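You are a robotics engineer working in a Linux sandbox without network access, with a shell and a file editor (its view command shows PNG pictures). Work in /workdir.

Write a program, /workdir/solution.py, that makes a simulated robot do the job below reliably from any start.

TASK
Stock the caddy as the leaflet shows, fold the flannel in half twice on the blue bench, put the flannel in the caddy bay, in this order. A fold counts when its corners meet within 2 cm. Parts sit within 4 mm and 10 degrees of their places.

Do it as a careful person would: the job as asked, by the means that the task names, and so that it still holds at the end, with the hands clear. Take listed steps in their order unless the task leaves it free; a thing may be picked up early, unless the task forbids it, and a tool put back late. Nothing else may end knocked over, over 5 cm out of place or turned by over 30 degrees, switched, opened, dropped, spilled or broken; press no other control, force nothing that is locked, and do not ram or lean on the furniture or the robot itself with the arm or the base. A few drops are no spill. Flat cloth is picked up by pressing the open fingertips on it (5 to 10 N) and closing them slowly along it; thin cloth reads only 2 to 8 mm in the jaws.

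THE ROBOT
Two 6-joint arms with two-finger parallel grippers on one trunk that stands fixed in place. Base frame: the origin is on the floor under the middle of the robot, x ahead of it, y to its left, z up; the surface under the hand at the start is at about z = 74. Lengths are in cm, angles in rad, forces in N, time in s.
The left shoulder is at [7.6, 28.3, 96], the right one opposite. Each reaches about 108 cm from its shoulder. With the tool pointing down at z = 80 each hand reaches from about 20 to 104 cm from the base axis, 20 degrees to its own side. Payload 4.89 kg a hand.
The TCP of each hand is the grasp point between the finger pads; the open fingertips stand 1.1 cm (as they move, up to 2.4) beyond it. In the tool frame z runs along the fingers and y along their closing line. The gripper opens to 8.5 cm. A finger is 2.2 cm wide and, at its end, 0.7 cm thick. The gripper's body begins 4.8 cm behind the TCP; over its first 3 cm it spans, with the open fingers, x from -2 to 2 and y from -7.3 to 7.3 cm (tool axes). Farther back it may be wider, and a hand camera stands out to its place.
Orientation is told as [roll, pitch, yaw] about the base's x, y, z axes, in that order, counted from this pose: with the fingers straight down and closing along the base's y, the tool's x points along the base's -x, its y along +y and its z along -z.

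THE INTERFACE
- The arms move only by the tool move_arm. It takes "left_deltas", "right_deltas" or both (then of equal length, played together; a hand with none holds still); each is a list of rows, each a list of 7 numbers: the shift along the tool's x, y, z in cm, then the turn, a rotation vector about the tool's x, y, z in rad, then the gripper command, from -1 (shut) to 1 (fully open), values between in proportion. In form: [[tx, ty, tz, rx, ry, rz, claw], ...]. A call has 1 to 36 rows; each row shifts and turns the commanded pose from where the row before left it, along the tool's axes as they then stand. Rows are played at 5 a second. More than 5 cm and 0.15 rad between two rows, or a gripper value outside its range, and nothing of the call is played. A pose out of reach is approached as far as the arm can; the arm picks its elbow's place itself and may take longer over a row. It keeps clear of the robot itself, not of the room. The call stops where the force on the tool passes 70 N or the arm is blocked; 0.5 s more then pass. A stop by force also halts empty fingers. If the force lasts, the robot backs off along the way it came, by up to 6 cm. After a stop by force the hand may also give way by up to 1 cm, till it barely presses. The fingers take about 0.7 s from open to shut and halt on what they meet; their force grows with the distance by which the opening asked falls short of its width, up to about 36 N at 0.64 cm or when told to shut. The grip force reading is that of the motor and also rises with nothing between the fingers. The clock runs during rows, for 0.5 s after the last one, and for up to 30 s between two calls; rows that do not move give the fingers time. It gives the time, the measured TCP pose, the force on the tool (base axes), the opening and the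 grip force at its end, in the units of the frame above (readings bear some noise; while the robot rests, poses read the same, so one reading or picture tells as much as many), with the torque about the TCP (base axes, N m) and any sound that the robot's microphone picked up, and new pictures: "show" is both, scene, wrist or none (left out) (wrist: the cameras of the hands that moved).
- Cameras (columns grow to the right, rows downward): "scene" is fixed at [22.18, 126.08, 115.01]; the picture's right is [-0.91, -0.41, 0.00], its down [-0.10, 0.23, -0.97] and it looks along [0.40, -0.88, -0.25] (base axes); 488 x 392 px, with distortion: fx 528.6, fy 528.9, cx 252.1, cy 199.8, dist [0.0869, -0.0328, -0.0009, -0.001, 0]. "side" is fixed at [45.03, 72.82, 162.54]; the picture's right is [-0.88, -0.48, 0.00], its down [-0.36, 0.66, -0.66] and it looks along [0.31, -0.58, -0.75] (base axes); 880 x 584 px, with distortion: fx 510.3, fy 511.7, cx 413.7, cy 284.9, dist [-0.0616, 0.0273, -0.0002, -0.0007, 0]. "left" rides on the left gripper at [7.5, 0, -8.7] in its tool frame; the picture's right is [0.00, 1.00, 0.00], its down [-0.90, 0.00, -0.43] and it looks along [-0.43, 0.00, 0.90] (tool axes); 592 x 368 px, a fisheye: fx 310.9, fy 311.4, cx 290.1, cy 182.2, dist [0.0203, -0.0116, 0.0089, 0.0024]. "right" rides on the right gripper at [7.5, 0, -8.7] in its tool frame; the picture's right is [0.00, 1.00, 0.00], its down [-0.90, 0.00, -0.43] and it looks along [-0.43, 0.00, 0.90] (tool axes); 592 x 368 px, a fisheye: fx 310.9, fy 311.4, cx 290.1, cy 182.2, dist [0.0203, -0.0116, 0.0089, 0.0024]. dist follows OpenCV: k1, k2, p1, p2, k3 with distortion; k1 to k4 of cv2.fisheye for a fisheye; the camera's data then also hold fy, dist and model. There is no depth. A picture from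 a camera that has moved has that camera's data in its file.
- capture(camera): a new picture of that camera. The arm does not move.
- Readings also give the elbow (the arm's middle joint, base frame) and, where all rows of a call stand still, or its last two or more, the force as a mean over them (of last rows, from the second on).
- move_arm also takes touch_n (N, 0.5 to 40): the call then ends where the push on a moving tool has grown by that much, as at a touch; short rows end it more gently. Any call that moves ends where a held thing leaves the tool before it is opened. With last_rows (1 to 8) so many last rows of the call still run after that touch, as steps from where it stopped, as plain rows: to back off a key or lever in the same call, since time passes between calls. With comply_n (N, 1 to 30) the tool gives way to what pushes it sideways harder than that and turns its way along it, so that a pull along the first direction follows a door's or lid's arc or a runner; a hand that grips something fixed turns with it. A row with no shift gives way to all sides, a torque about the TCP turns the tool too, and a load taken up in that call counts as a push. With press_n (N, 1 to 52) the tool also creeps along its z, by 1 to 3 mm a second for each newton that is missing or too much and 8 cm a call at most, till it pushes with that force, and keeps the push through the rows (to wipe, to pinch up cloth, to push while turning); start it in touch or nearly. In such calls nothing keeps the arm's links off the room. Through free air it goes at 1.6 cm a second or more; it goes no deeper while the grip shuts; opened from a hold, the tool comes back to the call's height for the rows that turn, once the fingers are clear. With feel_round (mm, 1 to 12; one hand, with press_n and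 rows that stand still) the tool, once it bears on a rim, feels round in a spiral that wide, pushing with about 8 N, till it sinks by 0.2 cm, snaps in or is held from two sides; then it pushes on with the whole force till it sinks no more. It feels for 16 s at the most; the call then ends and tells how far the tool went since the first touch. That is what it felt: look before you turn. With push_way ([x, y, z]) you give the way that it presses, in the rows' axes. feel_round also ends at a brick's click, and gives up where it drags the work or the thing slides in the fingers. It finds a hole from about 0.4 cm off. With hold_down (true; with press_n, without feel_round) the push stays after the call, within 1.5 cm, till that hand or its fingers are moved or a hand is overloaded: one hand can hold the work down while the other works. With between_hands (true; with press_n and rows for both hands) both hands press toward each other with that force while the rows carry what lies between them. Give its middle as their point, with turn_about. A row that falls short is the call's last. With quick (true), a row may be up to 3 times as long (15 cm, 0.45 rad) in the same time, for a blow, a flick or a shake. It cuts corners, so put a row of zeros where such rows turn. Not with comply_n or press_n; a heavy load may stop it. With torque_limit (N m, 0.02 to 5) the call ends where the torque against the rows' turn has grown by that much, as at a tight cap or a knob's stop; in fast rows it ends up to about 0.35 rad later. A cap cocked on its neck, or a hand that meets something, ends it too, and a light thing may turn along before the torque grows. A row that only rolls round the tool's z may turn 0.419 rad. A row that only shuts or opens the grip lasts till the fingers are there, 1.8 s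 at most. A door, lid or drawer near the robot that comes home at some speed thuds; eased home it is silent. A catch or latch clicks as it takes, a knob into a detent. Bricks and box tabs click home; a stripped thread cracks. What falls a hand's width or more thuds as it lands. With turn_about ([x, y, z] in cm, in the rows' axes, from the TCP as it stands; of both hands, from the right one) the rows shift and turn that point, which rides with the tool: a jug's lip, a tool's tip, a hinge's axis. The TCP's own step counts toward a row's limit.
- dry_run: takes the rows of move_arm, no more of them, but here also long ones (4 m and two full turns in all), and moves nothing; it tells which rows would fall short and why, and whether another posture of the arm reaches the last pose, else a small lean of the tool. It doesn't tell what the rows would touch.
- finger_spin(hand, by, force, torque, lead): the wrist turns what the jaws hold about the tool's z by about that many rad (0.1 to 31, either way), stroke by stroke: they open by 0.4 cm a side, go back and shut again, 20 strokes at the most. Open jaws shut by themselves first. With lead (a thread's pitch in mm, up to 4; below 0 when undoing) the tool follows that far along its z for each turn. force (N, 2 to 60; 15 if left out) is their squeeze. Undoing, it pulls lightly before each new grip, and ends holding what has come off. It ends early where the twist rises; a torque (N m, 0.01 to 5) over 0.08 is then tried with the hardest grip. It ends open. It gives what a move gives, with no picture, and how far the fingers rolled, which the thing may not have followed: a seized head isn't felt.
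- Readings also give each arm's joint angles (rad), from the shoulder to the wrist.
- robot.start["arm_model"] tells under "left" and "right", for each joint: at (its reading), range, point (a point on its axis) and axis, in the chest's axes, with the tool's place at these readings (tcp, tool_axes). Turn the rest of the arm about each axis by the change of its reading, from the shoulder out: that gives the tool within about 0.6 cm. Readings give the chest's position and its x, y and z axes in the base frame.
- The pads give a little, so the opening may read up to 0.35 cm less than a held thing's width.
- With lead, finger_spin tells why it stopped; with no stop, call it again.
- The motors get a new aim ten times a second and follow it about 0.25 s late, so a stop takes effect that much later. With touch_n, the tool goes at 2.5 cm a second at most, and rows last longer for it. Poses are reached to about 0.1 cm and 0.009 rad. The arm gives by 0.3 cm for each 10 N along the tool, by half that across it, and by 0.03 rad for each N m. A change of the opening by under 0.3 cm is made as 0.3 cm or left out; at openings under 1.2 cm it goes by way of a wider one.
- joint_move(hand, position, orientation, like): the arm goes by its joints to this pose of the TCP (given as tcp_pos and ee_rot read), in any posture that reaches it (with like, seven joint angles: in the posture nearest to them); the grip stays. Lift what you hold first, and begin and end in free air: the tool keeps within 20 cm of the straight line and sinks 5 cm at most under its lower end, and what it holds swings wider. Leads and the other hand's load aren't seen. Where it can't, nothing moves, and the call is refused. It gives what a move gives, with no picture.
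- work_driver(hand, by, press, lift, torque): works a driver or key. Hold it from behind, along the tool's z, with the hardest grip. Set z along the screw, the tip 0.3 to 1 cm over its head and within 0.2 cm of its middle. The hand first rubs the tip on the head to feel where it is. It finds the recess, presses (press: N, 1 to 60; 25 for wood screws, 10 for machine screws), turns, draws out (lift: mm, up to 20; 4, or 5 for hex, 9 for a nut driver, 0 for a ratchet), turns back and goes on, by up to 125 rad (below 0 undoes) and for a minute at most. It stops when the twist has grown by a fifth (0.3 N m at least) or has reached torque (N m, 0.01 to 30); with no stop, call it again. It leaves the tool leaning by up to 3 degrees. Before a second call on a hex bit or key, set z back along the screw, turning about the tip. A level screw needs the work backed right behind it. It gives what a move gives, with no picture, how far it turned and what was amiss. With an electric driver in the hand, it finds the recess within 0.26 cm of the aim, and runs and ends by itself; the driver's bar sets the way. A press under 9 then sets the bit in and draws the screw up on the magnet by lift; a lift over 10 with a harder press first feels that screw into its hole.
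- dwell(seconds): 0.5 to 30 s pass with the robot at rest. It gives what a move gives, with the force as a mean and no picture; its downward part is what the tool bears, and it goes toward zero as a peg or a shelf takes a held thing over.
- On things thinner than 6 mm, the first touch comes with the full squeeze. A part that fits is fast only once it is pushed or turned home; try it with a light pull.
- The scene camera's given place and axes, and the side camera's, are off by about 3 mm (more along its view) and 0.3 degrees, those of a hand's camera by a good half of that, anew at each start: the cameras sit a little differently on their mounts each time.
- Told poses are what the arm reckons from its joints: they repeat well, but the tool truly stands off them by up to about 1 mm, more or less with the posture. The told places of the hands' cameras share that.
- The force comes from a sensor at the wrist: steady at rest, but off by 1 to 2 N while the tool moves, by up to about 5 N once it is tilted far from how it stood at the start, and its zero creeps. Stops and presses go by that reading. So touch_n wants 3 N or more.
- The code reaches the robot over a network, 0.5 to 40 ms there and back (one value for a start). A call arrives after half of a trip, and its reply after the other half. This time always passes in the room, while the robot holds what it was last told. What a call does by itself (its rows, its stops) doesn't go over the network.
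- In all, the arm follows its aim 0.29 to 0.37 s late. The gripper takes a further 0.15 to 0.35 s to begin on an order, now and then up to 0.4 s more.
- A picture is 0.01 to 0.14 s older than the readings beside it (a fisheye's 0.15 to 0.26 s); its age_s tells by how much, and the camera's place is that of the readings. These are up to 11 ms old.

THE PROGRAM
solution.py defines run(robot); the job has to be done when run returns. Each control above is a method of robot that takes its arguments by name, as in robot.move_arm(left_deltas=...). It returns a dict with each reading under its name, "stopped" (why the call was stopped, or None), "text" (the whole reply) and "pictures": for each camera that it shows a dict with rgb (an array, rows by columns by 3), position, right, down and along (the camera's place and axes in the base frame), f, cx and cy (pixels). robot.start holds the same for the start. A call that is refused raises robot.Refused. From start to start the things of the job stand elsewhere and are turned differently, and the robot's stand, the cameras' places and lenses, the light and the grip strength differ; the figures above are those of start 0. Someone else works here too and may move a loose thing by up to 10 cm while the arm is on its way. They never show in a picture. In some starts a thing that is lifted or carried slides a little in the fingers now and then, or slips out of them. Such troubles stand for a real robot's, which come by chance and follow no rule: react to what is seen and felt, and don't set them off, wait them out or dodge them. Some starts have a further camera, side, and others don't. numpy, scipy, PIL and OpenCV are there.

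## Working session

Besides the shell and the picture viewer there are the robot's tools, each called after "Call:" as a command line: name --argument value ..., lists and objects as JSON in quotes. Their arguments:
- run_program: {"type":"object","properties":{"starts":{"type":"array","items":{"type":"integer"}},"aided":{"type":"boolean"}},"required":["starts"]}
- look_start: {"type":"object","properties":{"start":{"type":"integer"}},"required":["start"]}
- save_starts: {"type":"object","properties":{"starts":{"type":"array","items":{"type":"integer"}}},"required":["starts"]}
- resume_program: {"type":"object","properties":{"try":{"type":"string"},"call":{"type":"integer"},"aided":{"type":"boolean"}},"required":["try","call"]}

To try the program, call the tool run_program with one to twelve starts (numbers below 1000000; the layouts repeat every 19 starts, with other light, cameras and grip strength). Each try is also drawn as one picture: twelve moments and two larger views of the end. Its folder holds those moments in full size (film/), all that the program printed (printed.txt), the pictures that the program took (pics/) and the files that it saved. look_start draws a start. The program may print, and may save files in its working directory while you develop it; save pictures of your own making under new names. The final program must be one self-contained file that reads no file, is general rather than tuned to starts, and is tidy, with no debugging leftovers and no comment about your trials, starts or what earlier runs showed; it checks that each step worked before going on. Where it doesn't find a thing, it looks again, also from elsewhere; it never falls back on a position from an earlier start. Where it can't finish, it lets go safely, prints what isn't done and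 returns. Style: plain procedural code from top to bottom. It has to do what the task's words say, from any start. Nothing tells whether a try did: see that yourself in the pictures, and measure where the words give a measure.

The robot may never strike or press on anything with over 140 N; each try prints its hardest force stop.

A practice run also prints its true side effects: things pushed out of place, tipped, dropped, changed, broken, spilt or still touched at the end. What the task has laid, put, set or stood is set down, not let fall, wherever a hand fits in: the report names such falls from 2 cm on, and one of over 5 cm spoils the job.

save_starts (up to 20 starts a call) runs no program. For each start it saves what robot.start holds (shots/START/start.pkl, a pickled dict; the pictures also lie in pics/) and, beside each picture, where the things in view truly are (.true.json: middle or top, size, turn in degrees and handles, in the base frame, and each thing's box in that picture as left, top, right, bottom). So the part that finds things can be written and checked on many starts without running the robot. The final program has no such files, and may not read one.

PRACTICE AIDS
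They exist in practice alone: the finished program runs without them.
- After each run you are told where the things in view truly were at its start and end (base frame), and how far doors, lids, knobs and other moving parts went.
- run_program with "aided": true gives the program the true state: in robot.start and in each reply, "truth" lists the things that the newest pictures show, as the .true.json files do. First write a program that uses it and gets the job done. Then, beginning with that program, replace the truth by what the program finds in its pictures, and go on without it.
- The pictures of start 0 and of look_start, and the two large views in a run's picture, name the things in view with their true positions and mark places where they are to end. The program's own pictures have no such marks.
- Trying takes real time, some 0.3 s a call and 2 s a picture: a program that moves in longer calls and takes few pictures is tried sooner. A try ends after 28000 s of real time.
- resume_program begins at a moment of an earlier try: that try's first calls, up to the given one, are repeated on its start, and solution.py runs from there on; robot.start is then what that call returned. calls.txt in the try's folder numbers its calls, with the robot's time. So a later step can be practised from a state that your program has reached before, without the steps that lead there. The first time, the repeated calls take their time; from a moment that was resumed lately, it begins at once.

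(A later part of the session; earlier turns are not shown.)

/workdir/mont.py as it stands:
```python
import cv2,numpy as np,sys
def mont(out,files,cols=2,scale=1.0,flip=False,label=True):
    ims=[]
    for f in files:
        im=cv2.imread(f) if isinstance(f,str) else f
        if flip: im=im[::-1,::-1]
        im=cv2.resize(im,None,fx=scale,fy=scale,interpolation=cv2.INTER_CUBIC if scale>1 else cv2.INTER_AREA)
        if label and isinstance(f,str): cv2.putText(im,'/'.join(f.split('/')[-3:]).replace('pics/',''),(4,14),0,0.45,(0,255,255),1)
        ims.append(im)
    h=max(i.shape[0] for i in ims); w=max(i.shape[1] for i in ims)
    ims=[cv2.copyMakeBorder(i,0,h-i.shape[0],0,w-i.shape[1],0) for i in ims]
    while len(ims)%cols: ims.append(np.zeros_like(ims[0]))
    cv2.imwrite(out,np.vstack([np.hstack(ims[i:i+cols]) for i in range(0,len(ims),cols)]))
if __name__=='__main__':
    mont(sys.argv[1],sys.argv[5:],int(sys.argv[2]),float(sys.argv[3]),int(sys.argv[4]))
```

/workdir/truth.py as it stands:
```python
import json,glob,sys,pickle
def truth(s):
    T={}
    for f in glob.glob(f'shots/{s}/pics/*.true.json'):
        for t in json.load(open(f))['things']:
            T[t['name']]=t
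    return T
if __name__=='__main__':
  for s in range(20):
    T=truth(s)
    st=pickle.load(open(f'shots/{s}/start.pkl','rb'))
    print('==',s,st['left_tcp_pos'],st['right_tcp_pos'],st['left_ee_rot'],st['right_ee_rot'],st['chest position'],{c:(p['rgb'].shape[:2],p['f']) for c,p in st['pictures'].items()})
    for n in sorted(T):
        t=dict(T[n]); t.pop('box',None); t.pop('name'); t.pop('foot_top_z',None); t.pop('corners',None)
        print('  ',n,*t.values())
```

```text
right [66, -25, 122] [ 65.9  -24.91 121.95] [-0.005, 0.199, 0.0] 4.3 [0.054, 0.559, 0.0, 0.867, 1.229, 1.566, 0.052]
right [85.7, -44.7, 99] [ 85.78 -44.75  99.  ] [0.009, -0.695, -0.002] 7.1 [-0.216, 0.812, 0.0, 1.175, 2.669, 1.426, -0.166]
right [66.7, -43.2, 97] [ 66.64 -43.08  96.92] [0.0, 0.196, -0.004] 9.5 [-0.206, 0.628, 0.0, 1.414, 1.85, 1.611, -0.199]
right [71.7, -49.7, 95] [ 71.79 -49.68  94.93] [0.005, 0.102, 1.569] 13.2 [-0.183, 0.559, 0.0, 1.627, 2.197, 1.672, -1.754]
right [71.7, -36.7, 95] [ 71.64 -36.8   95.  ] [0.007, 0.101, -1.571] 19.2 [-0.264, 0.548, 0.0, 1.632, 2.159, 1.471, 1.307]
right [60, -25, 110] [ 60.04 -25.08 110.04] [0.004, 0.204, 0.0] 22.8 [0.052, 0.422, 0.0, 1.382, 1.6, 1.557, 0.052]
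left [60.2, 43.4, 96] [60.23 43.4  95.92] [-0.002, 0.0, 0.0] 26.2 [-0.241, 0.449, 0.0, 1.745, 2.194, 1.569, -0.243]
left [67.7, 26.8, 96] [67.77 26.92 95.97] [-0.002, 0.0, -0.002] 29.3 [0.024, 0.634, 0.0, 1.436, 2.07, 1.569, 0.023]
left [66.1, 16.9, 96] [66.08 16.88 96.03] [0.004, 0.005, 0.0] 31.9 [0.169, 0.661, 0.0, 1.386, 2.04, 1.574, 0.169]
left [61.8, 36.3, 96] [61.73 36.33 95.97] [-0.002, 0.0, 0.0] 35.1 [-0.124, 0.483, 0.0, 1.689, 2.171, 1.569, -0.124]
left [73.3, 6.7, 96] [73.17  6.65 95.97] [-0.002, 0.0, 0.0] 39.0 [0.279, 0.916, 0.0, 0.925, 1.841, 1.569, 0.278]
left [59.7, 7.3, 96] [59.71  7.33 96.  ] [0.0, -0.004, 0.0] 41.8 [0.325, 0.621, 0.0, 1.457, 2.082, 1.573, 0.325]

start 9: the program ran to its end; ended at 42 s after 19 calls; force stops 0; side effects: none; picture: runs/003_start9/film.png
truly, at the start (base frame, cm): cream jar middle [65.2, 29.0, 76.3], turned 39.0 degrees; welt brush middle [73.1, 39.5, 75.9], turned 27.0 degrees; suede eraser middle [57.9, 31.7, 75.7], turned -102.0 degrees; white dauber middle [79.3, 9.2, 76.9], turned 35.0 degrees; red dauber middle [68.2, -7.9, 76.9], turned -130.0 degrees; flannel middle [86.3, 23.2, 76.1], its own corners [[92.9, 29.4, 78.8], [91.1, 21.8, 74.1], [91.5, 14.9, 75.9], [81.9, 28.7, 74.1]], 23% lying open; blue bench top [89.7, -4.7, 74.0], turned -90.0 degrees; caddy bay top [81.2, -38.2, 74.5], turned -90.0 degrees; dauber block middle [62.2, 12.3, 75.0], turned -90.0 degrees; shine caddy middle [77.4, -38.2, 75.5], turned -90.0 degrees
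truly, at the end (base frame, cm): cream jar middle [65.2, 29.0, 76.3], turned 39.0 degrees; welt brush middle [73.1, 39.5, 75.9], turned 27.0 degrees; suede eraser middle [57.9, 31.7, 75.7], turned -102.0 degrees; white dauber middle [79.3, 9.2, 76.9], turned 35.0 degrees; red dauber middle [68.2, -7.9, 76.9], turned -130.0 degrees; flannel middle [86.3, 23.2, 76.1], its own corners [[92.9, 29.4, 78.8], [91.1, 21.8, 74.1], [91.5, 14.9, 75.9], [81.9, 28.7, 74.1]], 23% lying open; blue bench top [89.7, -4.7, 74.0], turned -90.0 degrees; caddy bay top [81.2, -38.2, 74.5], turned -90.0 degrees; dauber block middle [62.2, 12.3, 75.0], turned -90.0 degrees; shine caddy middle [77.4, -38.2, 75.5], turned -90.0 degrees
.2, 76.9], 'size': [2.4, 2.4, 5.9], 'yaw': 35.0, 'tilt': 0, 'foot_top_z': [74.0, 79.9]}, {'name': 'red dauber', 'centre': [68.2, -7.9, 76.9], 'size': [2.4, 2.4, 5.9], 'yaw': -130.0, 'tilt': 0, 'foot_top_z': [74.0, 79.9]}, {'name': 'flannel', 'centre': [86.3, 23.2, 76.1], 'corners': [[94.3, 26.3, 74.1], [81.4, 30.6, 76.6], [77.3, 20.4, 74.2], [88.5, 13.5, 75.5]], 'top_z': 80.5, 'own_corners': [[92.9, 29.4, 78.8], [91.1, 21.8, 74.1], [91.5, 14.9, 75.9], [81.9, 28.7, 74.1]], 'lies_open': 0.23}, {'name': 'blue bench', 'top': [89.7, -4.7, 74.0], 'size': [118.0, 68.0], 'yaw': -90.0}, {'name': 'caddy bay', 'top': [81.2, -38.2, 74.5], 'size': [21.0, 21.4], 'yaw': -90.0}, {'name': 'dauber block', 'centre': [62.2, 12.3, 75.0], 'size': [9.5, 4.5, 2.0], 'yaw': -90.0, 'tilt': 0, 'foot_top_z': [74.0, 76.0]}, {'name': 'shine caddy', 'centre': [77.4, -38.2, 75.5], 'size': [22.5, 30.5, 3.0], 'yaw': -90.0, 'tilt': 0, 'foot_top_z': [74.0, 77.0]}]
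left [66, 32, 122] [ 65.97  32.11 122.  ] [-0.004, 0.197, 0.0] 2.2 [-0.051, 0.517, 0.0, 0.932, 1.253, 1.578, -0.051]
right [66, -25, 122] [ 66.03 -25.03 121.99] [0.002, 0.202, 0.002] 4.2 [0.051, 0.562, 0.0, 0.862, 1.222, 1.559, 0.049]
right [80.7, -39.7, 99] [ 80.65 -39.77  99.07] [-0.002, -0.7, 0.004] 6.8 [-0.159, 0.696, 0.0, 1.386, 2.777, 1.468, -0.124]
right [61.7, -38.2, 97] [ 61.76 -38.07  96.96] [0.002, 0.197, -0.002] 9.2 [-0.145, 0.527, 0.0, 1.581, 1.915, 1.597, -0.14]
right [66.7, -44.7, 95] [ 66.69 -44.7   95.03] [0.003, 0.1, 1.569] 12.8 [-0.119, 0.463, 0.0, 1.78, 2.251, 1.67, -1.686]
right [66.7, -31.7, 95] [ 66.77 -31.77  95.02] [-0.003, 0.1, -1.571] 18.8 [-0.202, 0.452, 0.0, 1.787, 2.217, 1.473, 1.367]
right [60, -25, 110] [ 59.91 -24.99 109.92] [0.002, 0.192, -0.002] 22.4 [0.056, 0.415, 0.0, 1.393, 1.618, 1.559, 0.058]
left [57.7, 29.0, 96] [57.62 29.01 95.93] [-0.002, -0.007, 0.002] 25.8 [-0.007, 0.422, 0.0, 1.785, 2.215, 1.569, -0.007]
left [65.6, 39.5, 96] [65.72 39.57 95.91] [-0.005, 0.0, -0.007] 28.7 [-0.164, 0.559, 0.0, 1.566, 2.126, 1.566, -0.173]
left [50.4, 31.7, 96] [50.36 31.75 95.98] [-0.004, -0.005, 0.002] 31.7 [-0.063, 0.269, 0.0, 2.011, 2.283, 1.567, -0.061]
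left [71.8, 9.2, 96] [71.77  9.19 95.96] [-0.002, 0.004, -0.005] 35.3 [0.253, 0.853, 0.0, 1.04, 1.892, 1.569, 0.248]
left [60.7, -7.9, 96] [60.71 -7.82 95.98] [0.003, 0.0, -0.005] 38.5 [0.508, 0.838, 0.0, 1.068, 1.906, 1.574, 0.503]
left [54.7, 12.3, 96] [54.62 12.37 95.9 ] [-0.005, -0.003, -0.005] 41.6 [0.272, 0.483, 0.0, 1.691, 2.178, 1.567, 0.269]

start 10: the program ran to its end; ended at 44 s after 19 calls; force stops 0; side effects: none; picture: runs/003_start10/film.png
truly, at the start (base frame, cm): cream jar middle [76.1, 26.5, 76.3], turned -112.0 degrees; welt brush middle [93.3, 42.0, 75.9], turned -109.0 degrees; suede eraser middle [87.9, -5.7, 75.7], turned -96.0 degrees; white dauber middle [74.0, 34.4, 76.9], turned -23.0 degrees; red dauber middle [75.0, 41.5, 76.9], turned -130.0 degrees; flannel middle [100.8, 19.8, 76.0], its own corners [[107.1, 28.5, 74.8], [103.4, 18.8, 74.1], [105.1, 10.9, 78.0], [92.0, 23.8, 74.1]], 26% lying open; blue bench top [99.7, -4.7, 74.0], turned -90.0 degrees; caddy bay top [91.2, -38.2, 74.5], turned -90.0 degrees; dauber block middle [72.2, 12.3, 75.0], turned -90.0 degrees
truly, at the end (base frame, cm): cream jar middle [76.1, 26.5, 76.3], turned -112.0 degrees; welt brush middle [93.3, 42.0, 75.9], turned -109.0 degrees; suede eraser middle [87.9, -5.7, 75.7], turned -96.0 degrees; white dauber middle [74.0, 34.4, 76.9], turned -23.0 degrees; red dauber middle [75.0, 41.5, 76.9], turned -130.0 degrees; flannel middle [100.8, 19.8, 76.0], its own corners [[107.1, 28.5, 74.8], [103.4, 18.8, 74.1], [105.1, 10.9, 78.0], [92.0, 23.8, 74.1]], 26% lying open; blue bench top [99.7, -4.7, 74.0], turned -90.0 degrees; caddy bay top [91.2, -38.2, 74.5], turned -90.0 degrees; dauber block middle [72.2, 12.3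, 75.0], turned -90.0 degrees; shine caddy middle [87.4, -38.2, 75.5], turned -90.0 degrees
, 'centre': [87.9, -5.7, 75.7], 'size': [4.8, 2.0, 3.4], 'yaw': -96.0, 'tilt': 0, 'foot_top_z': [74.0, 77.4]}, {'name': 'white dauber', 'centre': [74.0, 34.4, 76.9], 'size': [2.4, 2.4, 5.9], 'yaw': -23.0, 'tilt': 0, 'foot_top_z': [74.0, 79.9]}, {'name': 'red dauber', 'centre': [75.0, 41.5, 76.9], 'size': [2.4, 2.4, 5.9], 'yaw': -130.0, 'tilt': 0, 'foot_top_z': [74.0, 79.9]}, {'name': 'flannel', 'centre': [100.8, 19.8, 76.0], 'corners': [[105.5, 11.0, 76.4], [107.1, 28.5, 74.8], [88.9, 19.3, 74.7], [97.5, 8.6, 75.1]], 'top_z': 80.6, 'own_corners': [[107.1, 28.5, 74.8], [103.4, 18.8, 74.1], [105.1, 10.9, 78.0], [92.0, 23.8, 74.1]], 'lies_open': 0.26}, {'name': 'blue bench', 'top': [99.7, -4.7, 74.0], 'size': [118.0, 68.0], 'yaw': -90.0}, {'name': 'caddy bay', 'top': [91.2, -38.2, 74.5], 'size': [21.0, 21.4], 'yaw': -90.0}, {'name': 'dauber block', 'centre': [72.2, 12.3, 75.0], 'size': [9.5, 4.5, 2.0], 'yaw': -90.0, 'tilt': 0, 'foot_top_z': [74.0, 76.0]}]
left [66, 32, 122] [ 66.03  32.   121.99] [0.005, 0.201, 0.002] 1.7 [-0.047, 0.522, 0.0, 0.923, 1.246, 1.585, -0.045]
right [66, -25, 122] [ 65.98 -25.03 121.96] [0.004, 0.199, 0.002] 4.0 [0.049, 0.56, 0.0, 0.866, 1.227, 1.557, 0.047]
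right [90.7, -39.7, 99] [ 90.65 -39.83  99.1 ] [-0.004, -0.697, 0.005] 7.1 [-0.14, 0.937, 0.0, 0.935, 2.564, 1.482, -0.112]
right [71.7, -38.2, 97] [ 71.81 -38.11  96.99] [0.002, 0.201, -0.002] 9.5 [-0.126, 0.749, 0.0, 1.201, 1.751, 1.593, -0.122]
right [76.7, -44.7, 95] [ 76.66 -44.69  95.02] [0.0, 0.103, 1.571] 13.2 [-0.099, 0.658, 0.0, 1.45, 2.119, 1.674, -1.67]
right [76.7, -31.7, 95] [ 76.74 -31.76  94.99] [0.007, 0.103, -1.569] 19.3 [-0.175, 0.649, 0.0, 1.459, 2.098, 1.468, 1.395]
right [60, -25, 110] [ 60.08 -24.92 110.04] [0.0, 0.204, -0.005] 23.0 [0.056, 0.422, 0.0, 1.381, 1.6, 1.559, 0.059]
left [68.6, 26.5, 96] [68.61 26.5  95.95] [0.0, -0.003, 0.0] 26.3 [0.03, 0.653, 0.0, 1.403, 2.059, 1.573, 0.03]
left [85.8, 42.0, 96] [85.86 41.94 95.98] [0.0, 0.002, 0.0] 29.7 [-0.154, 1.077, 0.0, 0.613, 1.688, 1.571, -0.154]
left [80.4, -5.7, 96] [81.34  4.22 96.88] [0.0, 0.0, 0.0] 33.8 [0.279, 1.356, 0.0, 0.026, 1.384, 1.571, 0.281]
left [66.5, 34.4, 96] [66.55 34.43 96.03] [0.003, -0.004, 0.0] 37.7 [-0.086, 0.581, 0.0, 1.524, 2.11, 1.574, -0.086]
left [67.5, 41.5, 96] [67.44 41.46 96.05] [0.002, -0.002, -0.001] 40.4 [-0.188, 0.592, 0.0, 1.506, 2.101, 1.571, -0.19]
left [64.7, 12.3, 96] [64.71 12.21 96.05] [0.002, 0.005, 0.0] 44.2 [0.237, 0.672, 0.0, 1.368, 2.035, 1.571, 0.237]

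start 11: the program ran to its end; ended at 42 s after 19 calls; force stops 0; side effects: none; picture: runs/003_start11/film.png
truly, at the start (base frame, cm): cream jar middle [69.5, 34.5, 76.3], turned 0.0 degrees; welt brush middle [61.8, 40.8, 75.9], turned 126.0 degrees; suede eraser middle [65.4, 21.4, 75.7], turned -23.0 degrees; white dauber middle [58.0, 27.9, 76.9], turned -78.0 degrees; red dauber middle [56.6, 53.5, 76.9], turned 106.0 degrees; flannel middle [85.2, 24.9, 76.1], its own corners [[85.9, 33.8, 74.1], [89.0, 23.2, 74.3], [90.4, 15.9, 74.2], [79.7, 31.1, 75.9]], 23% lying open; blue bench top [84.7, 0.3, 74.0], turned -90.0 degrees; caddy bay top [76.2, -33.2, 74.5], turned -90.0 degrees; shine caddy middle [72.4, -33.2, 75.5], turned -90.0 degrees; dauber block middle [57.2, 17.3, 75.0], turned -90.0 degrees; laces middle [62.2, 76.5, 74.9], turned -85.0 degrees
truly, at the end (base frame, cm): cream jar middle [69.5, 34.5, 76.3], turned 0.0 degrees; welt brush middle [61.8, 40.8, 75.9], turned 126.0 degrees; suede eraser middle [65.4, 21.4, 75.7], turned -23.0 degrees; white dauber middle [58.0, 27.9, 76.9], turned -78.0 degrees; red dauber middle [56.6, 53.5, 76.9], turned 106.0 degrees; flannel middle [85.2, 24.9, 76.1], its own corners [[85.9, 33.8, 74.1], [89.0, 23.2, 74.3], [90.4, 15.9, 74.2], [79.7, 31.1, 75.9]], 23% lying open; blue bench top [84.7, 0.3, 74.0], turned -90.0 degrees; caddy bay top [76.2, -33.2, 74.5], turned -90.0 degrees; dauber block middle [57.2, 17.3, 75.0], turned -90.0 degrees; shine caddy middle [72.4, -33.2, 75.5], turned -90.0 degrees; leaflet middle [100.9, -35.0, 87.3], turned -88.0 degrees
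.5, 76.9], 'size': [2.4, 2.4, 5.9], 'yaw': 106.0, 'tilt': 0, 'foot_top_z': [74.0, 79.9]}, {'name': 'flannel', 'centre': [85.2, 24.9, 76.1], 'corners': [[93.3, 29.8, 74.1], [79.7, 31.1, 75.9], [77.2, 19.9, 75.0], [87.1, 13.1, 74.9]], 'top_z': 80.8, 'own_corners': [[85.9, 33.8, 74.1], [89.0, 23.2, 74.3], [90.4, 15.9, 74.2], [79.7, 31.1, 75.9]], 'lies_open': 0.23}, {'name': 'blue bench', 'top': [84.7, 0.3, 74.0], 'size': [118.0, 68.0], 'yaw': -90.0}, {'name': 'caddy bay', 'top': [76.2, -33.2, 74.5], 'size': [21.0, 21.4], 'yaw': -90.0}, {'name': 'shine caddy', 'centre': [72.4, -33.2, 75.5], 'size': [22.5, 30.5, 3.0], 'yaw': -90.0, 'tilt': 0, 'foot_top_z': [74.0, 77.0]}, {'name': 'dauber block', 'centre': [57.2, 17.3, 75.0], 'size': [9.5, 4.5, 2.0], 'yaw': -90.0, 'tilt': 0, 'foot_top_z': [74.0, 76.0]}, {'name': 'laces', 'centre': [62.2, 76.5, 74.9], 'size': [6.0, 3.0, 1.8], 'yaw': -85.0, 'tilt': 0, 'foot_top_z': [74.0, 75.8]}]
left [66, 32, 122] [ 65.93  32.08 121.98] [-0.002, 0.197, 0.0] 2.3 [-0.051, 0.517, 0.0, 0.932, 1.253, 1.578, -0.049]
right [66, -25, 122] [ 65.88 -24.99 121.93] [-0.004, 0.197, 0.0] 4.4 [0.052, 0.557, 0.0, 0.873, 1.232, 1.564, 0.051]
right [75.7, -34.7, 99] [ 75.78 -34.71  99.05] [0.007, -0.695, -0.003] 6.8 [-0.094, 0.606, 0.0, 1.548, 2.847, 1.506, -0.07]
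right [56.7, -33.2, 97] [ 56.72 -33.12  96.92] [-0.001, 0.2, -0.003] 9.3 [-0.075, 0.438, 0.0, 1.726, 1.963, 1.587, -0.07]
right [61.7, -39.7, 95] [ 61.64 -39.69  95.  ] [-0.002, 0.101, 1.567] 12.9 [-0.037, 0.38, 0.0, 1.911, 2.295, 1.672, -1.606]
right [61.7, -26.7, 95] [ 61.67 -26.73  95.04] [-0.002, 0.102, -1.562] 19.0 [-0.129, 0.363, 0.0, 1.93, 2.278, 1.471, 1.431]
right [60, -25, 110] [ 60.02 -24.98 109.98] [-0.003, 0.198, -0.003] 22.7 [0.056, 0.421, 0.0, 1.386, 1.607, 1.562, 0.058]
left [62.0, 34.5, 96] [61.96 34.5  95.94] [0.004, -0.004, 0.002] 25.8 [-0.093, 0.49, 0.0, 1.677, 2.171, 1.574, -0.093]
left [54.3, 40.8, 96] [54.45 40.85 96.  ] [-0.002, 0.002, -0.009] 28.5 [-0.222, 0.333, 0.0, 1.918, 2.248, 1.569, -0.229]
left [57.900000000000006, 21.4, 96] [57.97 21.39 95.94] [-0.002, -0.002, 0.0] 31.8 [0.119, 0.471, 0.0, 1.707, 2.18, 1.569, 0.119]
left [50.5, 27.9, 96] [50.46 27.86 95.93] [0.002, 0.0, 0.0] 34.5 [0.014, 0.29, 0.0, 1.981, 2.272, 1.573, 0.014]
left [49.1, 53.5, 96] [49.1  53.55 96.05] [-0.004, 0.004, 0.0] 38.0 [-0.487, 0.251, 0.0, 2.033, 2.278, 1.569, -0.487]
left [49.7, 17.3, 96] [49.72 17.29 95.89] [0.002, -0.003, 0.0] 42.1 [0.213, 0.351, 0.0, 1.895, 2.25, 1.573, 0.211]
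```

```bash
cd /workdir; ls runs/003_start1/pics | grep png | tr '\n' ' '; L=(); for s in 0 1 2 3 4 5 6 7 8 9 10 11; do f=($(ls runs/003_start$s/pics/*right.png)); L+=(${f[2]}); done; python3 mont.py v/a.png 3 1 1 ${L[@]}; f=($(ls runs/003_start1/pics/*.png | tail -n +5)); python3 mont.py v/b.png 3 1 1 ${f[@]:0:2} ${f[@]:3:3} ${f[@]:6:7}
```

```text
000_left.png 000_right.png 000_scene.png 000_side.png 001_left.png 002_right.png 003_right.png 005_right.png 006_right.png 008_right.png 010_right.png 013_left.png 015_left.png 018_left.png 020_left.png 023_left.png 025_left.png 
```

View /workdir/v/a.png

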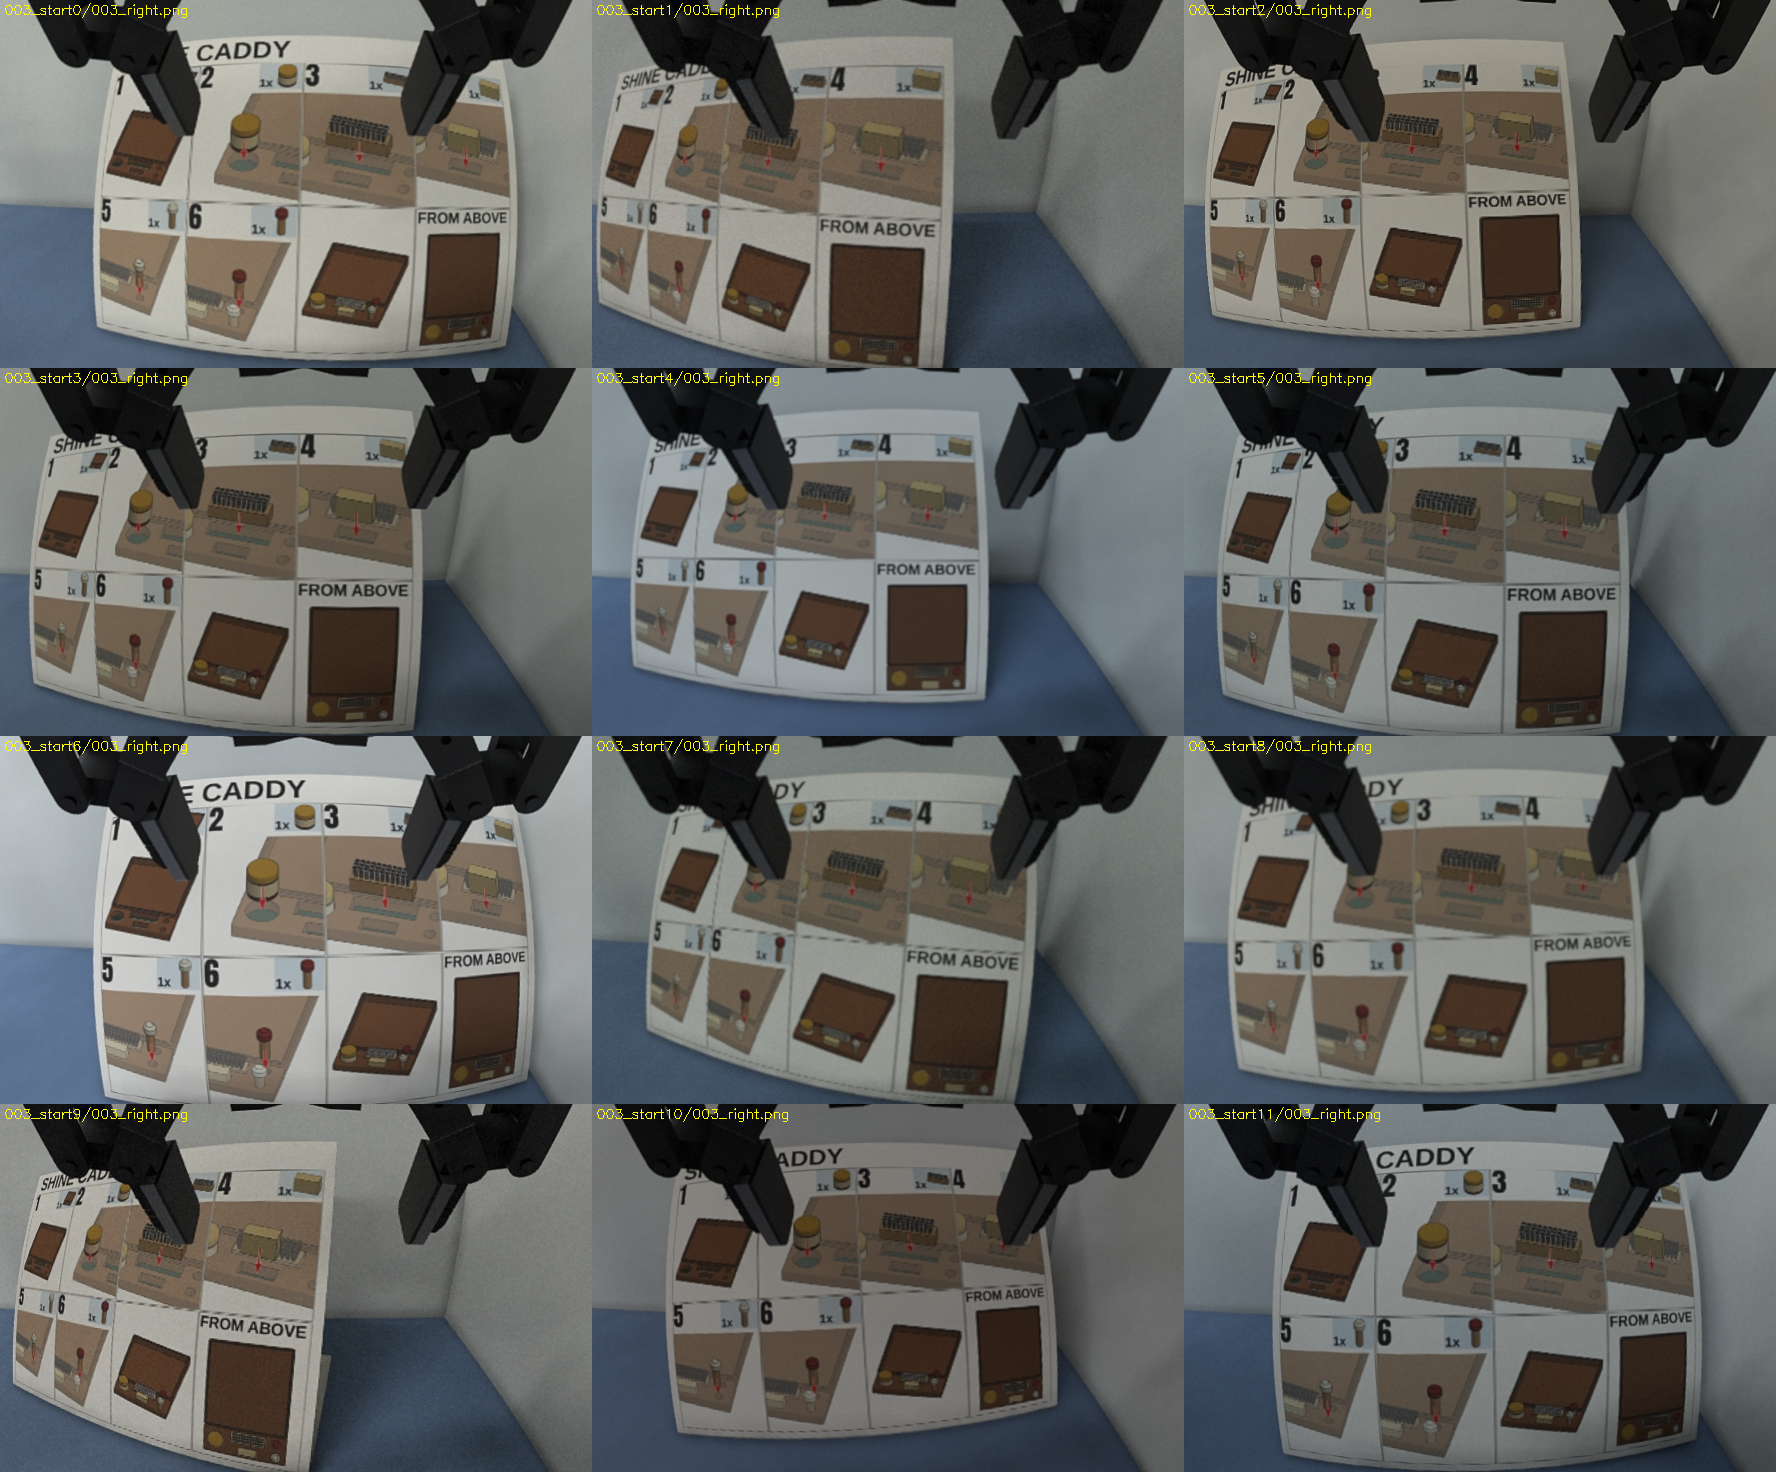

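View /workdir/v/b.png

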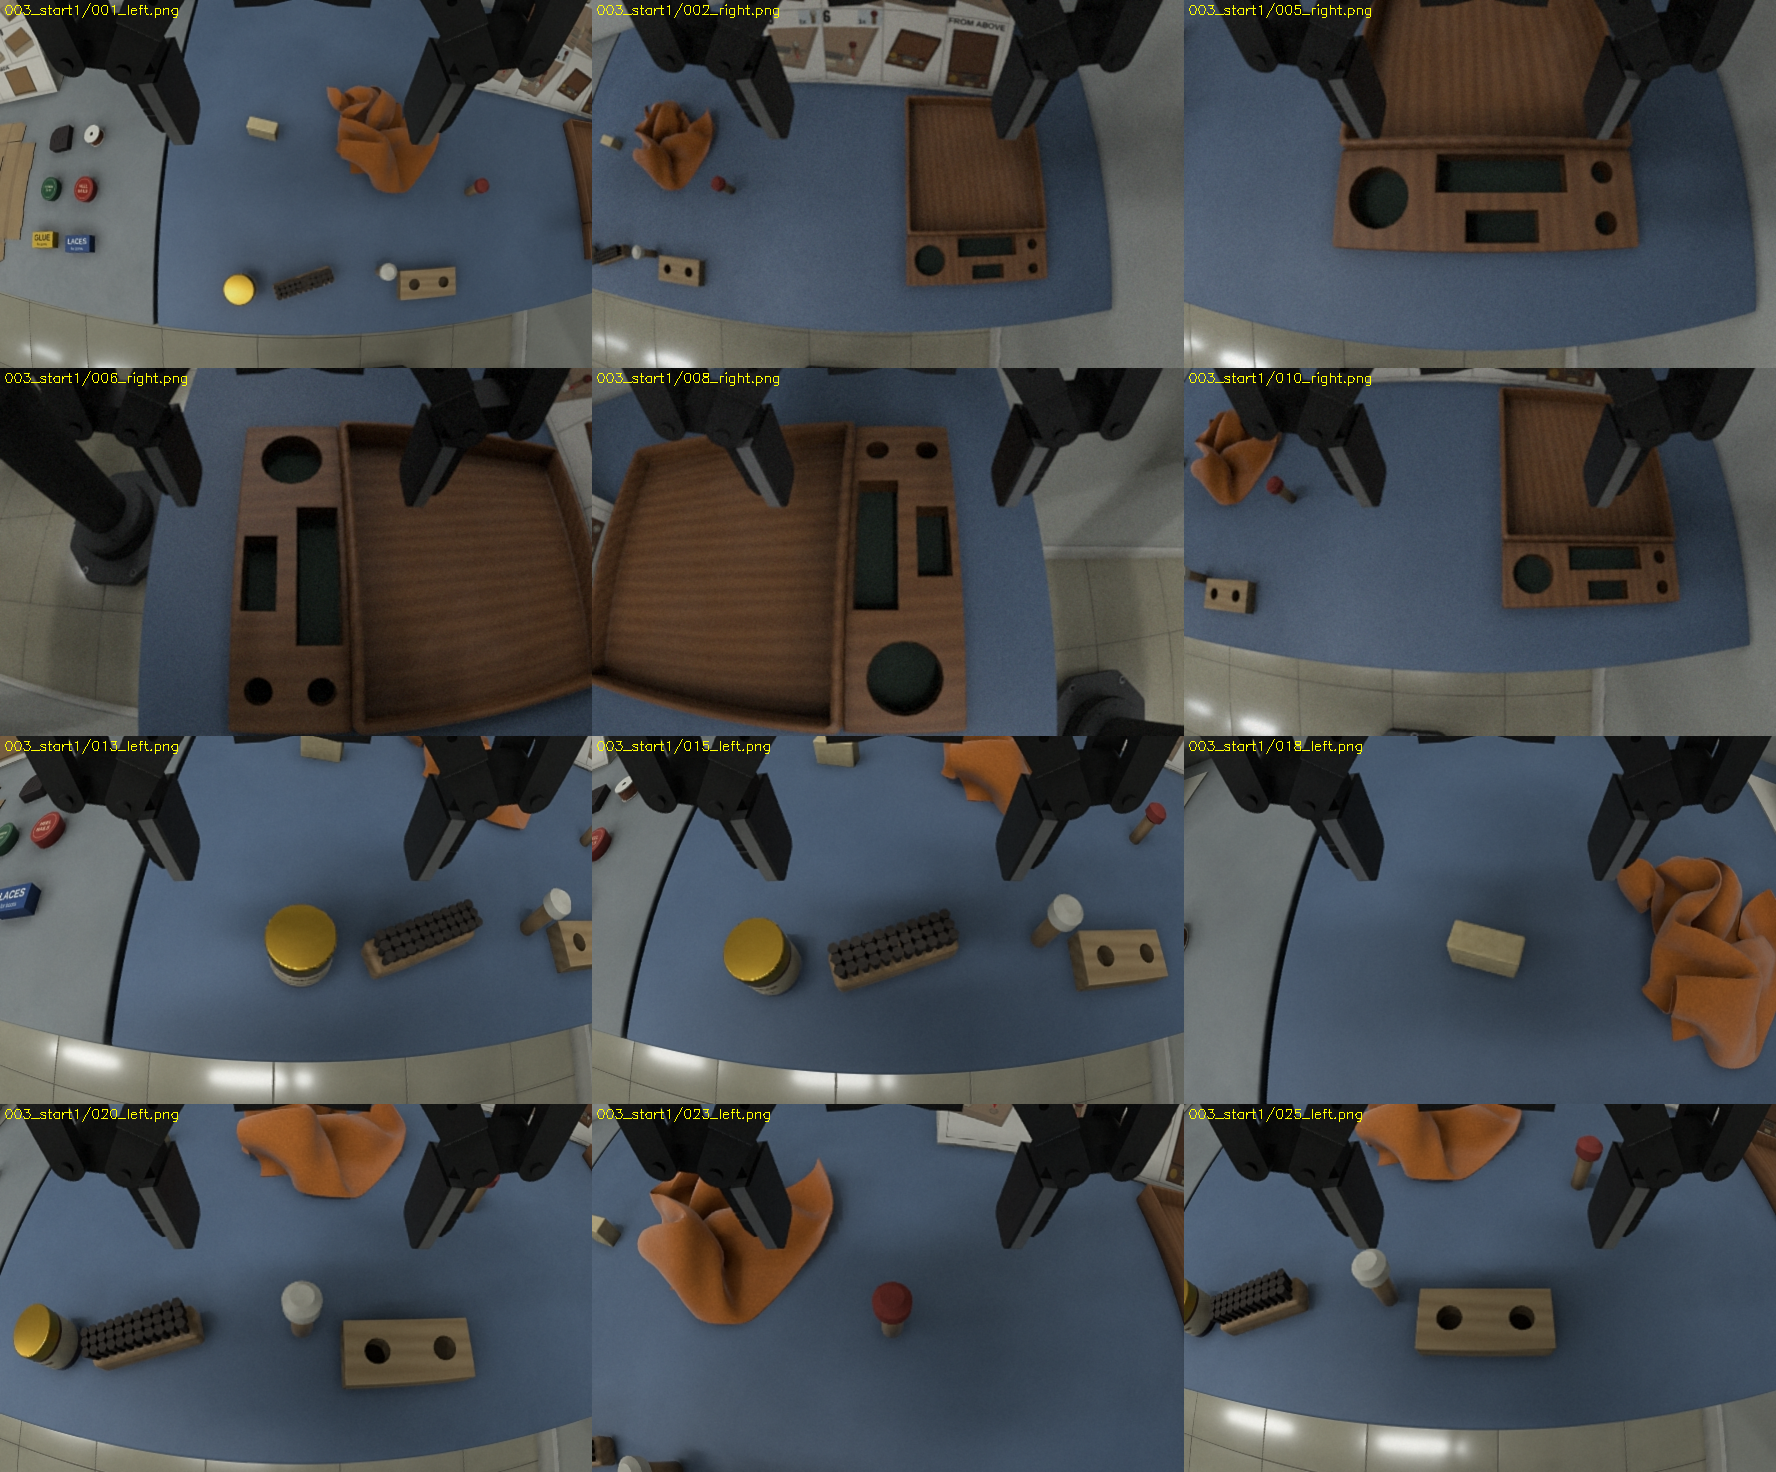

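```bash
cd /workdir
cat > dev/lib1.py <<'E'
import math, time, pickle, json
import numpy as np
import cv2
from scipy.spatial.transform import Rotation as Rot

DOWN = np.diag([-1.0, 1.0, -1.0])
CAM_AT = np.array([7.5, 0.0, -8.7])
S = {}
LOG = open('log.txt', 'w')
np.set_printoptions(precision=2, suppress=True, linewidth=200)
def log(*a):
    print(*a, file=LOG, flush=True)

def rot(yaw=0.0, pitch=0.0, roll=0.0):
    return Rot.from_euler('xyz', [roll, pitch, yaw]).as_matrix() @ DOWN

def note(reply):
    S['last'] = reply
    for h in ('left', 'right'):
        if h + '_tcp_pos' in reply:
            S[h] = (np.array(reply[h + '_tcp_pos'], float), Rot.from_euler('xyz', reply[h + '_ee_rot']).as_matrix() @ DOWN)
    if reply.get('truth'):
        S.setdefault('T', {}).update({t['name']: t for t in reply['truth']})
    return reply

def begin(robot):
    S['robot'] = robot
    S['t0'] = time.time()
    S['grip'] = {h: (-1.0 if robot.start[h + '_width'] < 1.2 else robot.start[h + '_width'] / 4.25 - 1 if robot.start[h + '_width'] < 8.3 else 1.0) for h in ('left', 'right')}
    note(robot.start)

def play(tracks, show='none', **kw):
    """tracks: hand -> list of (p, R, grip)"""
    n = max(len(t) for t in tracks.values())
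    for k in range(0, n, 36):
        args = {}
        for h, t in tracks.items():
            t = t + [t[-1]] * (n - len(t))
            p0, R0 = S[h]
            rows = []
            for p, R, g in t[k:k + 36]:
                rows.append([float(v) for v in [*(R0.T @ (p - p0)), *Rot.from_matrix(R0.T @ R).as_rotvec(), g]])
                p0, R0 = p, R
                S['grip'][h] = g
            args[h + '_deltas'] = rows
        r = note(S['robot'].move_arm(**args, show=show if k + 36 >= n else 'none', **kw))
        for h in tracks:
            log(f"t={r['time']:.1f} real={time.time()-S['t0']:.0f}", h, S[h][0], 'err', S[h][0] - tracks[h][min(k + 35, len(tracks[h]) - 1)][0], 'rot', np.array(r[h + '_ee_rot']), 'F', r[h + '_contact_force'], 'w', r[h + '_width'], 'gf', r[h + '_grip_force'], r['stopped'] or '')
        if r['stopped']:
            break
    return r

def line(a, b, n):
    rv = Rot.from_matrix(a[1].T @ b[1]).as_rotvec()
    return [(a[0] + (b[0] - a[0]) * s, a[1] @ Rot.from_rotvec(rv * s).as_matrix(), b[2]) for s in np.arange(1, n + 1) / n]

def go(step=4.0, hold=0, turn=0.13, **kw):
    """left= / right= list of (p, R, grip) with None for unchanged"""
    ways = {h: kw.pop(h) for h in ('left', 'right') if h in kw}
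    cur = {h: (*S[h], S['grip'][h]) for h in ways}
    tracks = {h: [] for h in ways}
    for i in range(max(len(w) for w in ways.values())):
        nxt, n = {}, 1
        for h, w in ways.items():
            t = (tuple(w[min(i, len(w) - 1)]) + (None, None))[:3]
            nxt[h] = (cur[h][0] if t[0] is None else np.array(t[0], float), cur[h][1] if t[1] is None else t[1], cur[h][2] if t[2] is None else t[2])
            n = max(n, math.ceil(np.linalg.norm(nxt[h][0] - cur[h][0]) / step), math.ceil(Rot.from_matrix(cur[h][1].T @ nxt[h][1]).magnitude() / turn))
        for h in ways:
            tracks[h] += line(cur[h], nxt[h], n)
        cur = nxt
    for h in ways:
        tracks[h] += [cur[h]] * hold
    return play(tracks, **kw)

def move(hand, p=None, R=None, grip=None, **kw):
    return go(**{hand: [(p, R, grip)]}, **kw)

def shot(cam):
    return note(S['robot'].capture(camera=cam))['pictures'][cam]

def claw(width):
    return width / 4.25 - 1

def pinch(hand, xy, R, width=4.0, press=7, z=74.0, n=8):
    tip = np.array([xy[0], xy[1], z])
    p = tip - R[:, 2] * 2.3
    move(hand, p + [0, 0, 8], R, claw(width))
    move(hand, p + [0, 0, 1.0], R, step=2.5)
    move(hand, p + [0, 0, -1.0], R, step=0.4, touch_n=4)
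    p, R = S[hand]
    play({hand: [(p, R, g) for g in np.linspace(claw(width), -1, n)] + [(p, R, -1.0)] * 3}, press_n=press)

def ctruth(tag=''):
    f = S['T'].get('flannel')
    log(tag, 'FLANNEL', f)
E
cat > dev/e3.py <<'E'
def run(robot):
    begin(robot)
    ctruth()
    move('right', [50, -25, 110], rot(0.6, -0.9))
    move('left', [76, 28, 95], rot(), show='wrist', hold=1)
    move('left', [80, 26, 84], rot(), claw(6))
    move('left', [80, 26, 75], rot(), step=0.8, touch_n=4)
    move('left', grip=-1.0, hold=4)
    move('left', [80, 26, 95], step=2)
    shot('side'); ctruth()
    move('left', [78, 10, 118], step=2, hold=5)
    shot('side'); ctruth(); shot('right'); shot('left')
    robot.dwell(seconds=3)
    shot('side'); ctruth(); shot('right')
    go(left=[([85,-10,100],),([75,-5,85],),([62,-3,78],)], step=2, hold=3)
    shot('side'); ctruth(); shot('right')
    print(S['last']['text'])
E
cat dev/lib1.py dev/e3.py > solution.py
```

```text
(no output)
```

Call:
run_program --starts '[5]' --aided true

```text
start 5: the program ran to its end; ended at 26 s after 17 calls; force stops 0; side effects: flannel is still touched; picture: runs/004_start5/film.png
truly, at the start (base frame, cm): cream jar middle [73.0, 40.6, 76.3], turned 112.0 degrees; welt brush middle [60.1, 1.9, 75.9], turned 171.0 degrees; suede eraser middle [59.6, 38.3, 75.7], turned -129.0 degrees; white dauber middle [66.2, 10.3, 76.9], turned 159.0 degrees; red dauber middle [52.3, 36.2, 76.9], turned -95.0 degrees; flannel middle [83.3, 26.8, 76.0], its own corners [[90.0, 32.5, 78.1], [88.4, 26.2, 74.1], [89.1, 18.3, 76.2], [75.2, 30.9, 74.1]], 26% lying open; blue bench top [84.7, 0.3, 74.0], turned -90.0 degrees; caddy bay top [76.2, -33.2, 74.5], turned -90.0 degrees; shine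 caddy middle [72.4, -33.2, 75.5], turned -90.0 degrees; dauber block middle [57.2, 17.3, 75.0], turned -90.0 degrees; leaflet middle [100.9, -26.1, 87.3], turned -91.0 degrees
truly, at the end (base frame, cm): cream jar middle [73.0, 40.6, 76.3], turned 112.0 degrees; welt brush middle [60.1, 1.9, 75.9], turned 171.0 degrees; suede eraser middle [59.6, 38.3, 75.7], turned -129.0 degrees; white dauber middle [66.2, 10.3, 76.9], turned 159.0 degrees; red dauber middle [52.3, 36.2, 76.9], turned -95.0 degrees; flannel middle [80.6, 10.1, 109.4], its own corners [[82.9, 17.3, 93.9], [85.2, 6.0, 102.3], [81.8, 3.5, 107.7], [72.4, 10.8, 107.3]], 17% lying open; blue bench top [84.7, 0.3, 74.0], turned -90.0 degrees; caddy bay top [76.2, -33.2, 74.5], turned -90.0 degrees; shine caddy middle [72.4, -33.2, 75.5], turned -90.0 degrees
taken
```

```bash
cd /workdir; cat runs/004_start5/log.txt | cut -c1-330; python3 mont.py v/a.png 3 0.7 0 $(ls runs/004_start5/pics/*.png | tail -n +5)
```

```text
 FLANNEL {'name': 'flannel', 'centre': [83.3, 26.8, 76.0], 'corners': [[90.0, 32.5, 78.1], [77.1, 33.1, 75.1], [73.8, 22.4, 74.1], [89.1, 18.3, 76.2]], 'top_z': 79.9, 'own_corners': [[90.0, 32.5, 78.1], [88.4, 26.2, 74.1], [89.1, 18.3, 76.2], [75.2, 30.9, 74.1]], 'lies_open': 0.26}
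t=2.5 real=1 right [ 49.97 -24.92 110.07] err [-0.03  0.08  0.07] rot [-0.  -0.9  0.6] F [-0.5, 1.3, 1.8] w 8.52 gf 0.0 
t=5.1 real=3 left [76.01 27.94 94.96] err [ 0.01 -0.06 -0.04] rot [0. 0. 0.] F [0.3, -0.3, -0.8] w 8.52 gf 0.0 
t=6.4 real=4 left [80.   26.01 84.01] err [0.   0.01 0.01] rot [0. 0. 0.] F [-0.4, -0.2, -0.1] w 6.04 gf 0.0 
t=10.2 real=9 left [80.03 26.08 77.09] err [0.03 0.08 2.09] rot [0. 0. 0.] F [0.1, 0.4, -0.3] w 6.04 gf 0.3 stopped in row 11 (left hand): the force on the tool changed by as much as was asked; the commanded pose now lies on the row's line, as far along as the tool got
t=13.6 real=18 left [80.04 26.09 77.49] err [0.01 0.01 0.4 ] rot [ 0.01 -0.    0.  ] F [0.2, 1.3, 7.3] w 0.83 gf 27.0 
t=16.0 real=24 left [79.96 26.11 94.73] err [-0.04  0.11 -0.27] rot [-0. -0.  0.] F [-0.3, -0.1, -0.6] w 0.65 gf 20.7 
 FLANNEL {'name': 'flannel', 'centre': [82.4, 27.0, 87.0], 'corners': [[91.1, 22.3, 82.3], [87.1, 35.7, 74.1], [74.0, 27.8, 84.9], [75.2, 21.6, 90.2]], 'top_z': 94.3, 'own_corners': [[87.1, 35.7, 74.1], [87.0, 23.1, 79.8], [83.5, 20.4, 85.2], [74.0, 27.8, 84.9]], 'lies_open': 0.19}
t=20.9 real=35 left [ 78.02  10.02 117.85] err [ 0.02  0.02 -0.15] rot [-0.01 -0.    0.  ] F [-0.3, 0.1, -0.4] w 0.65 gf 21.0 
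 FLANNEL {'name': 'flannel', 'centre': [80.4, 10.8, 110.0], 'corners': [[89.0, 5.9, 105.5], [82.7, 17.7, 94.5], [72.0, 11.7, 108.0], [72.3, 6.0, 114.1]], 'top_z': 117.4, 'own_corners': [[82.7, 17.7, 94.5], [85.0, 6.8, 102.9], [81.6, 4.3, 108.4], [72.0, 11.7, 108.0]], 'lies_open': 0.17}
 FLANNEL {'name': 'flannel', 'centre': [80.4, 10.8, 110.0], 'corners': [[89.1, 6.0, 105.4], [82.7, 17.8, 94.6], [72.0, 11.7, 108.0], [72.3, 6.0, 114.1]], 'top_z': 117.4, 'own_corners': [[82.7, 17.8, 94.6], [85.0, 6.8, 102.9], [81.6, 4.3, 108.4], [72.0, 11.7, 108.0]], 'lies_open': 0.17}
t=25.5 real=48 left [ 78.2    9.26 117.22] err [16.2  12.26 39.22] rot [-0.01 -0.01  0.  ] F [0.1, 0.2, 0.0] w 0.65 gf 20.7 
 FLANNEL {'name': 'flannel', 'centre': [80.6, 10.1, 109.4], 'corners': [[89.2, 5.2, 104.9], [82.9, 16.9, 93.9], [71.9, 11.2, 107.5], [72.4, 5.3, 113.5]], 'top_z': 116.7, 'own_corners': [[82.9, 16.9, 93.9], [85.1, 5.9, 102.4], [81.9, 3.3, 107.9], [71.9, 11.2, 107.5]], 'lies_open': 0.17}
```

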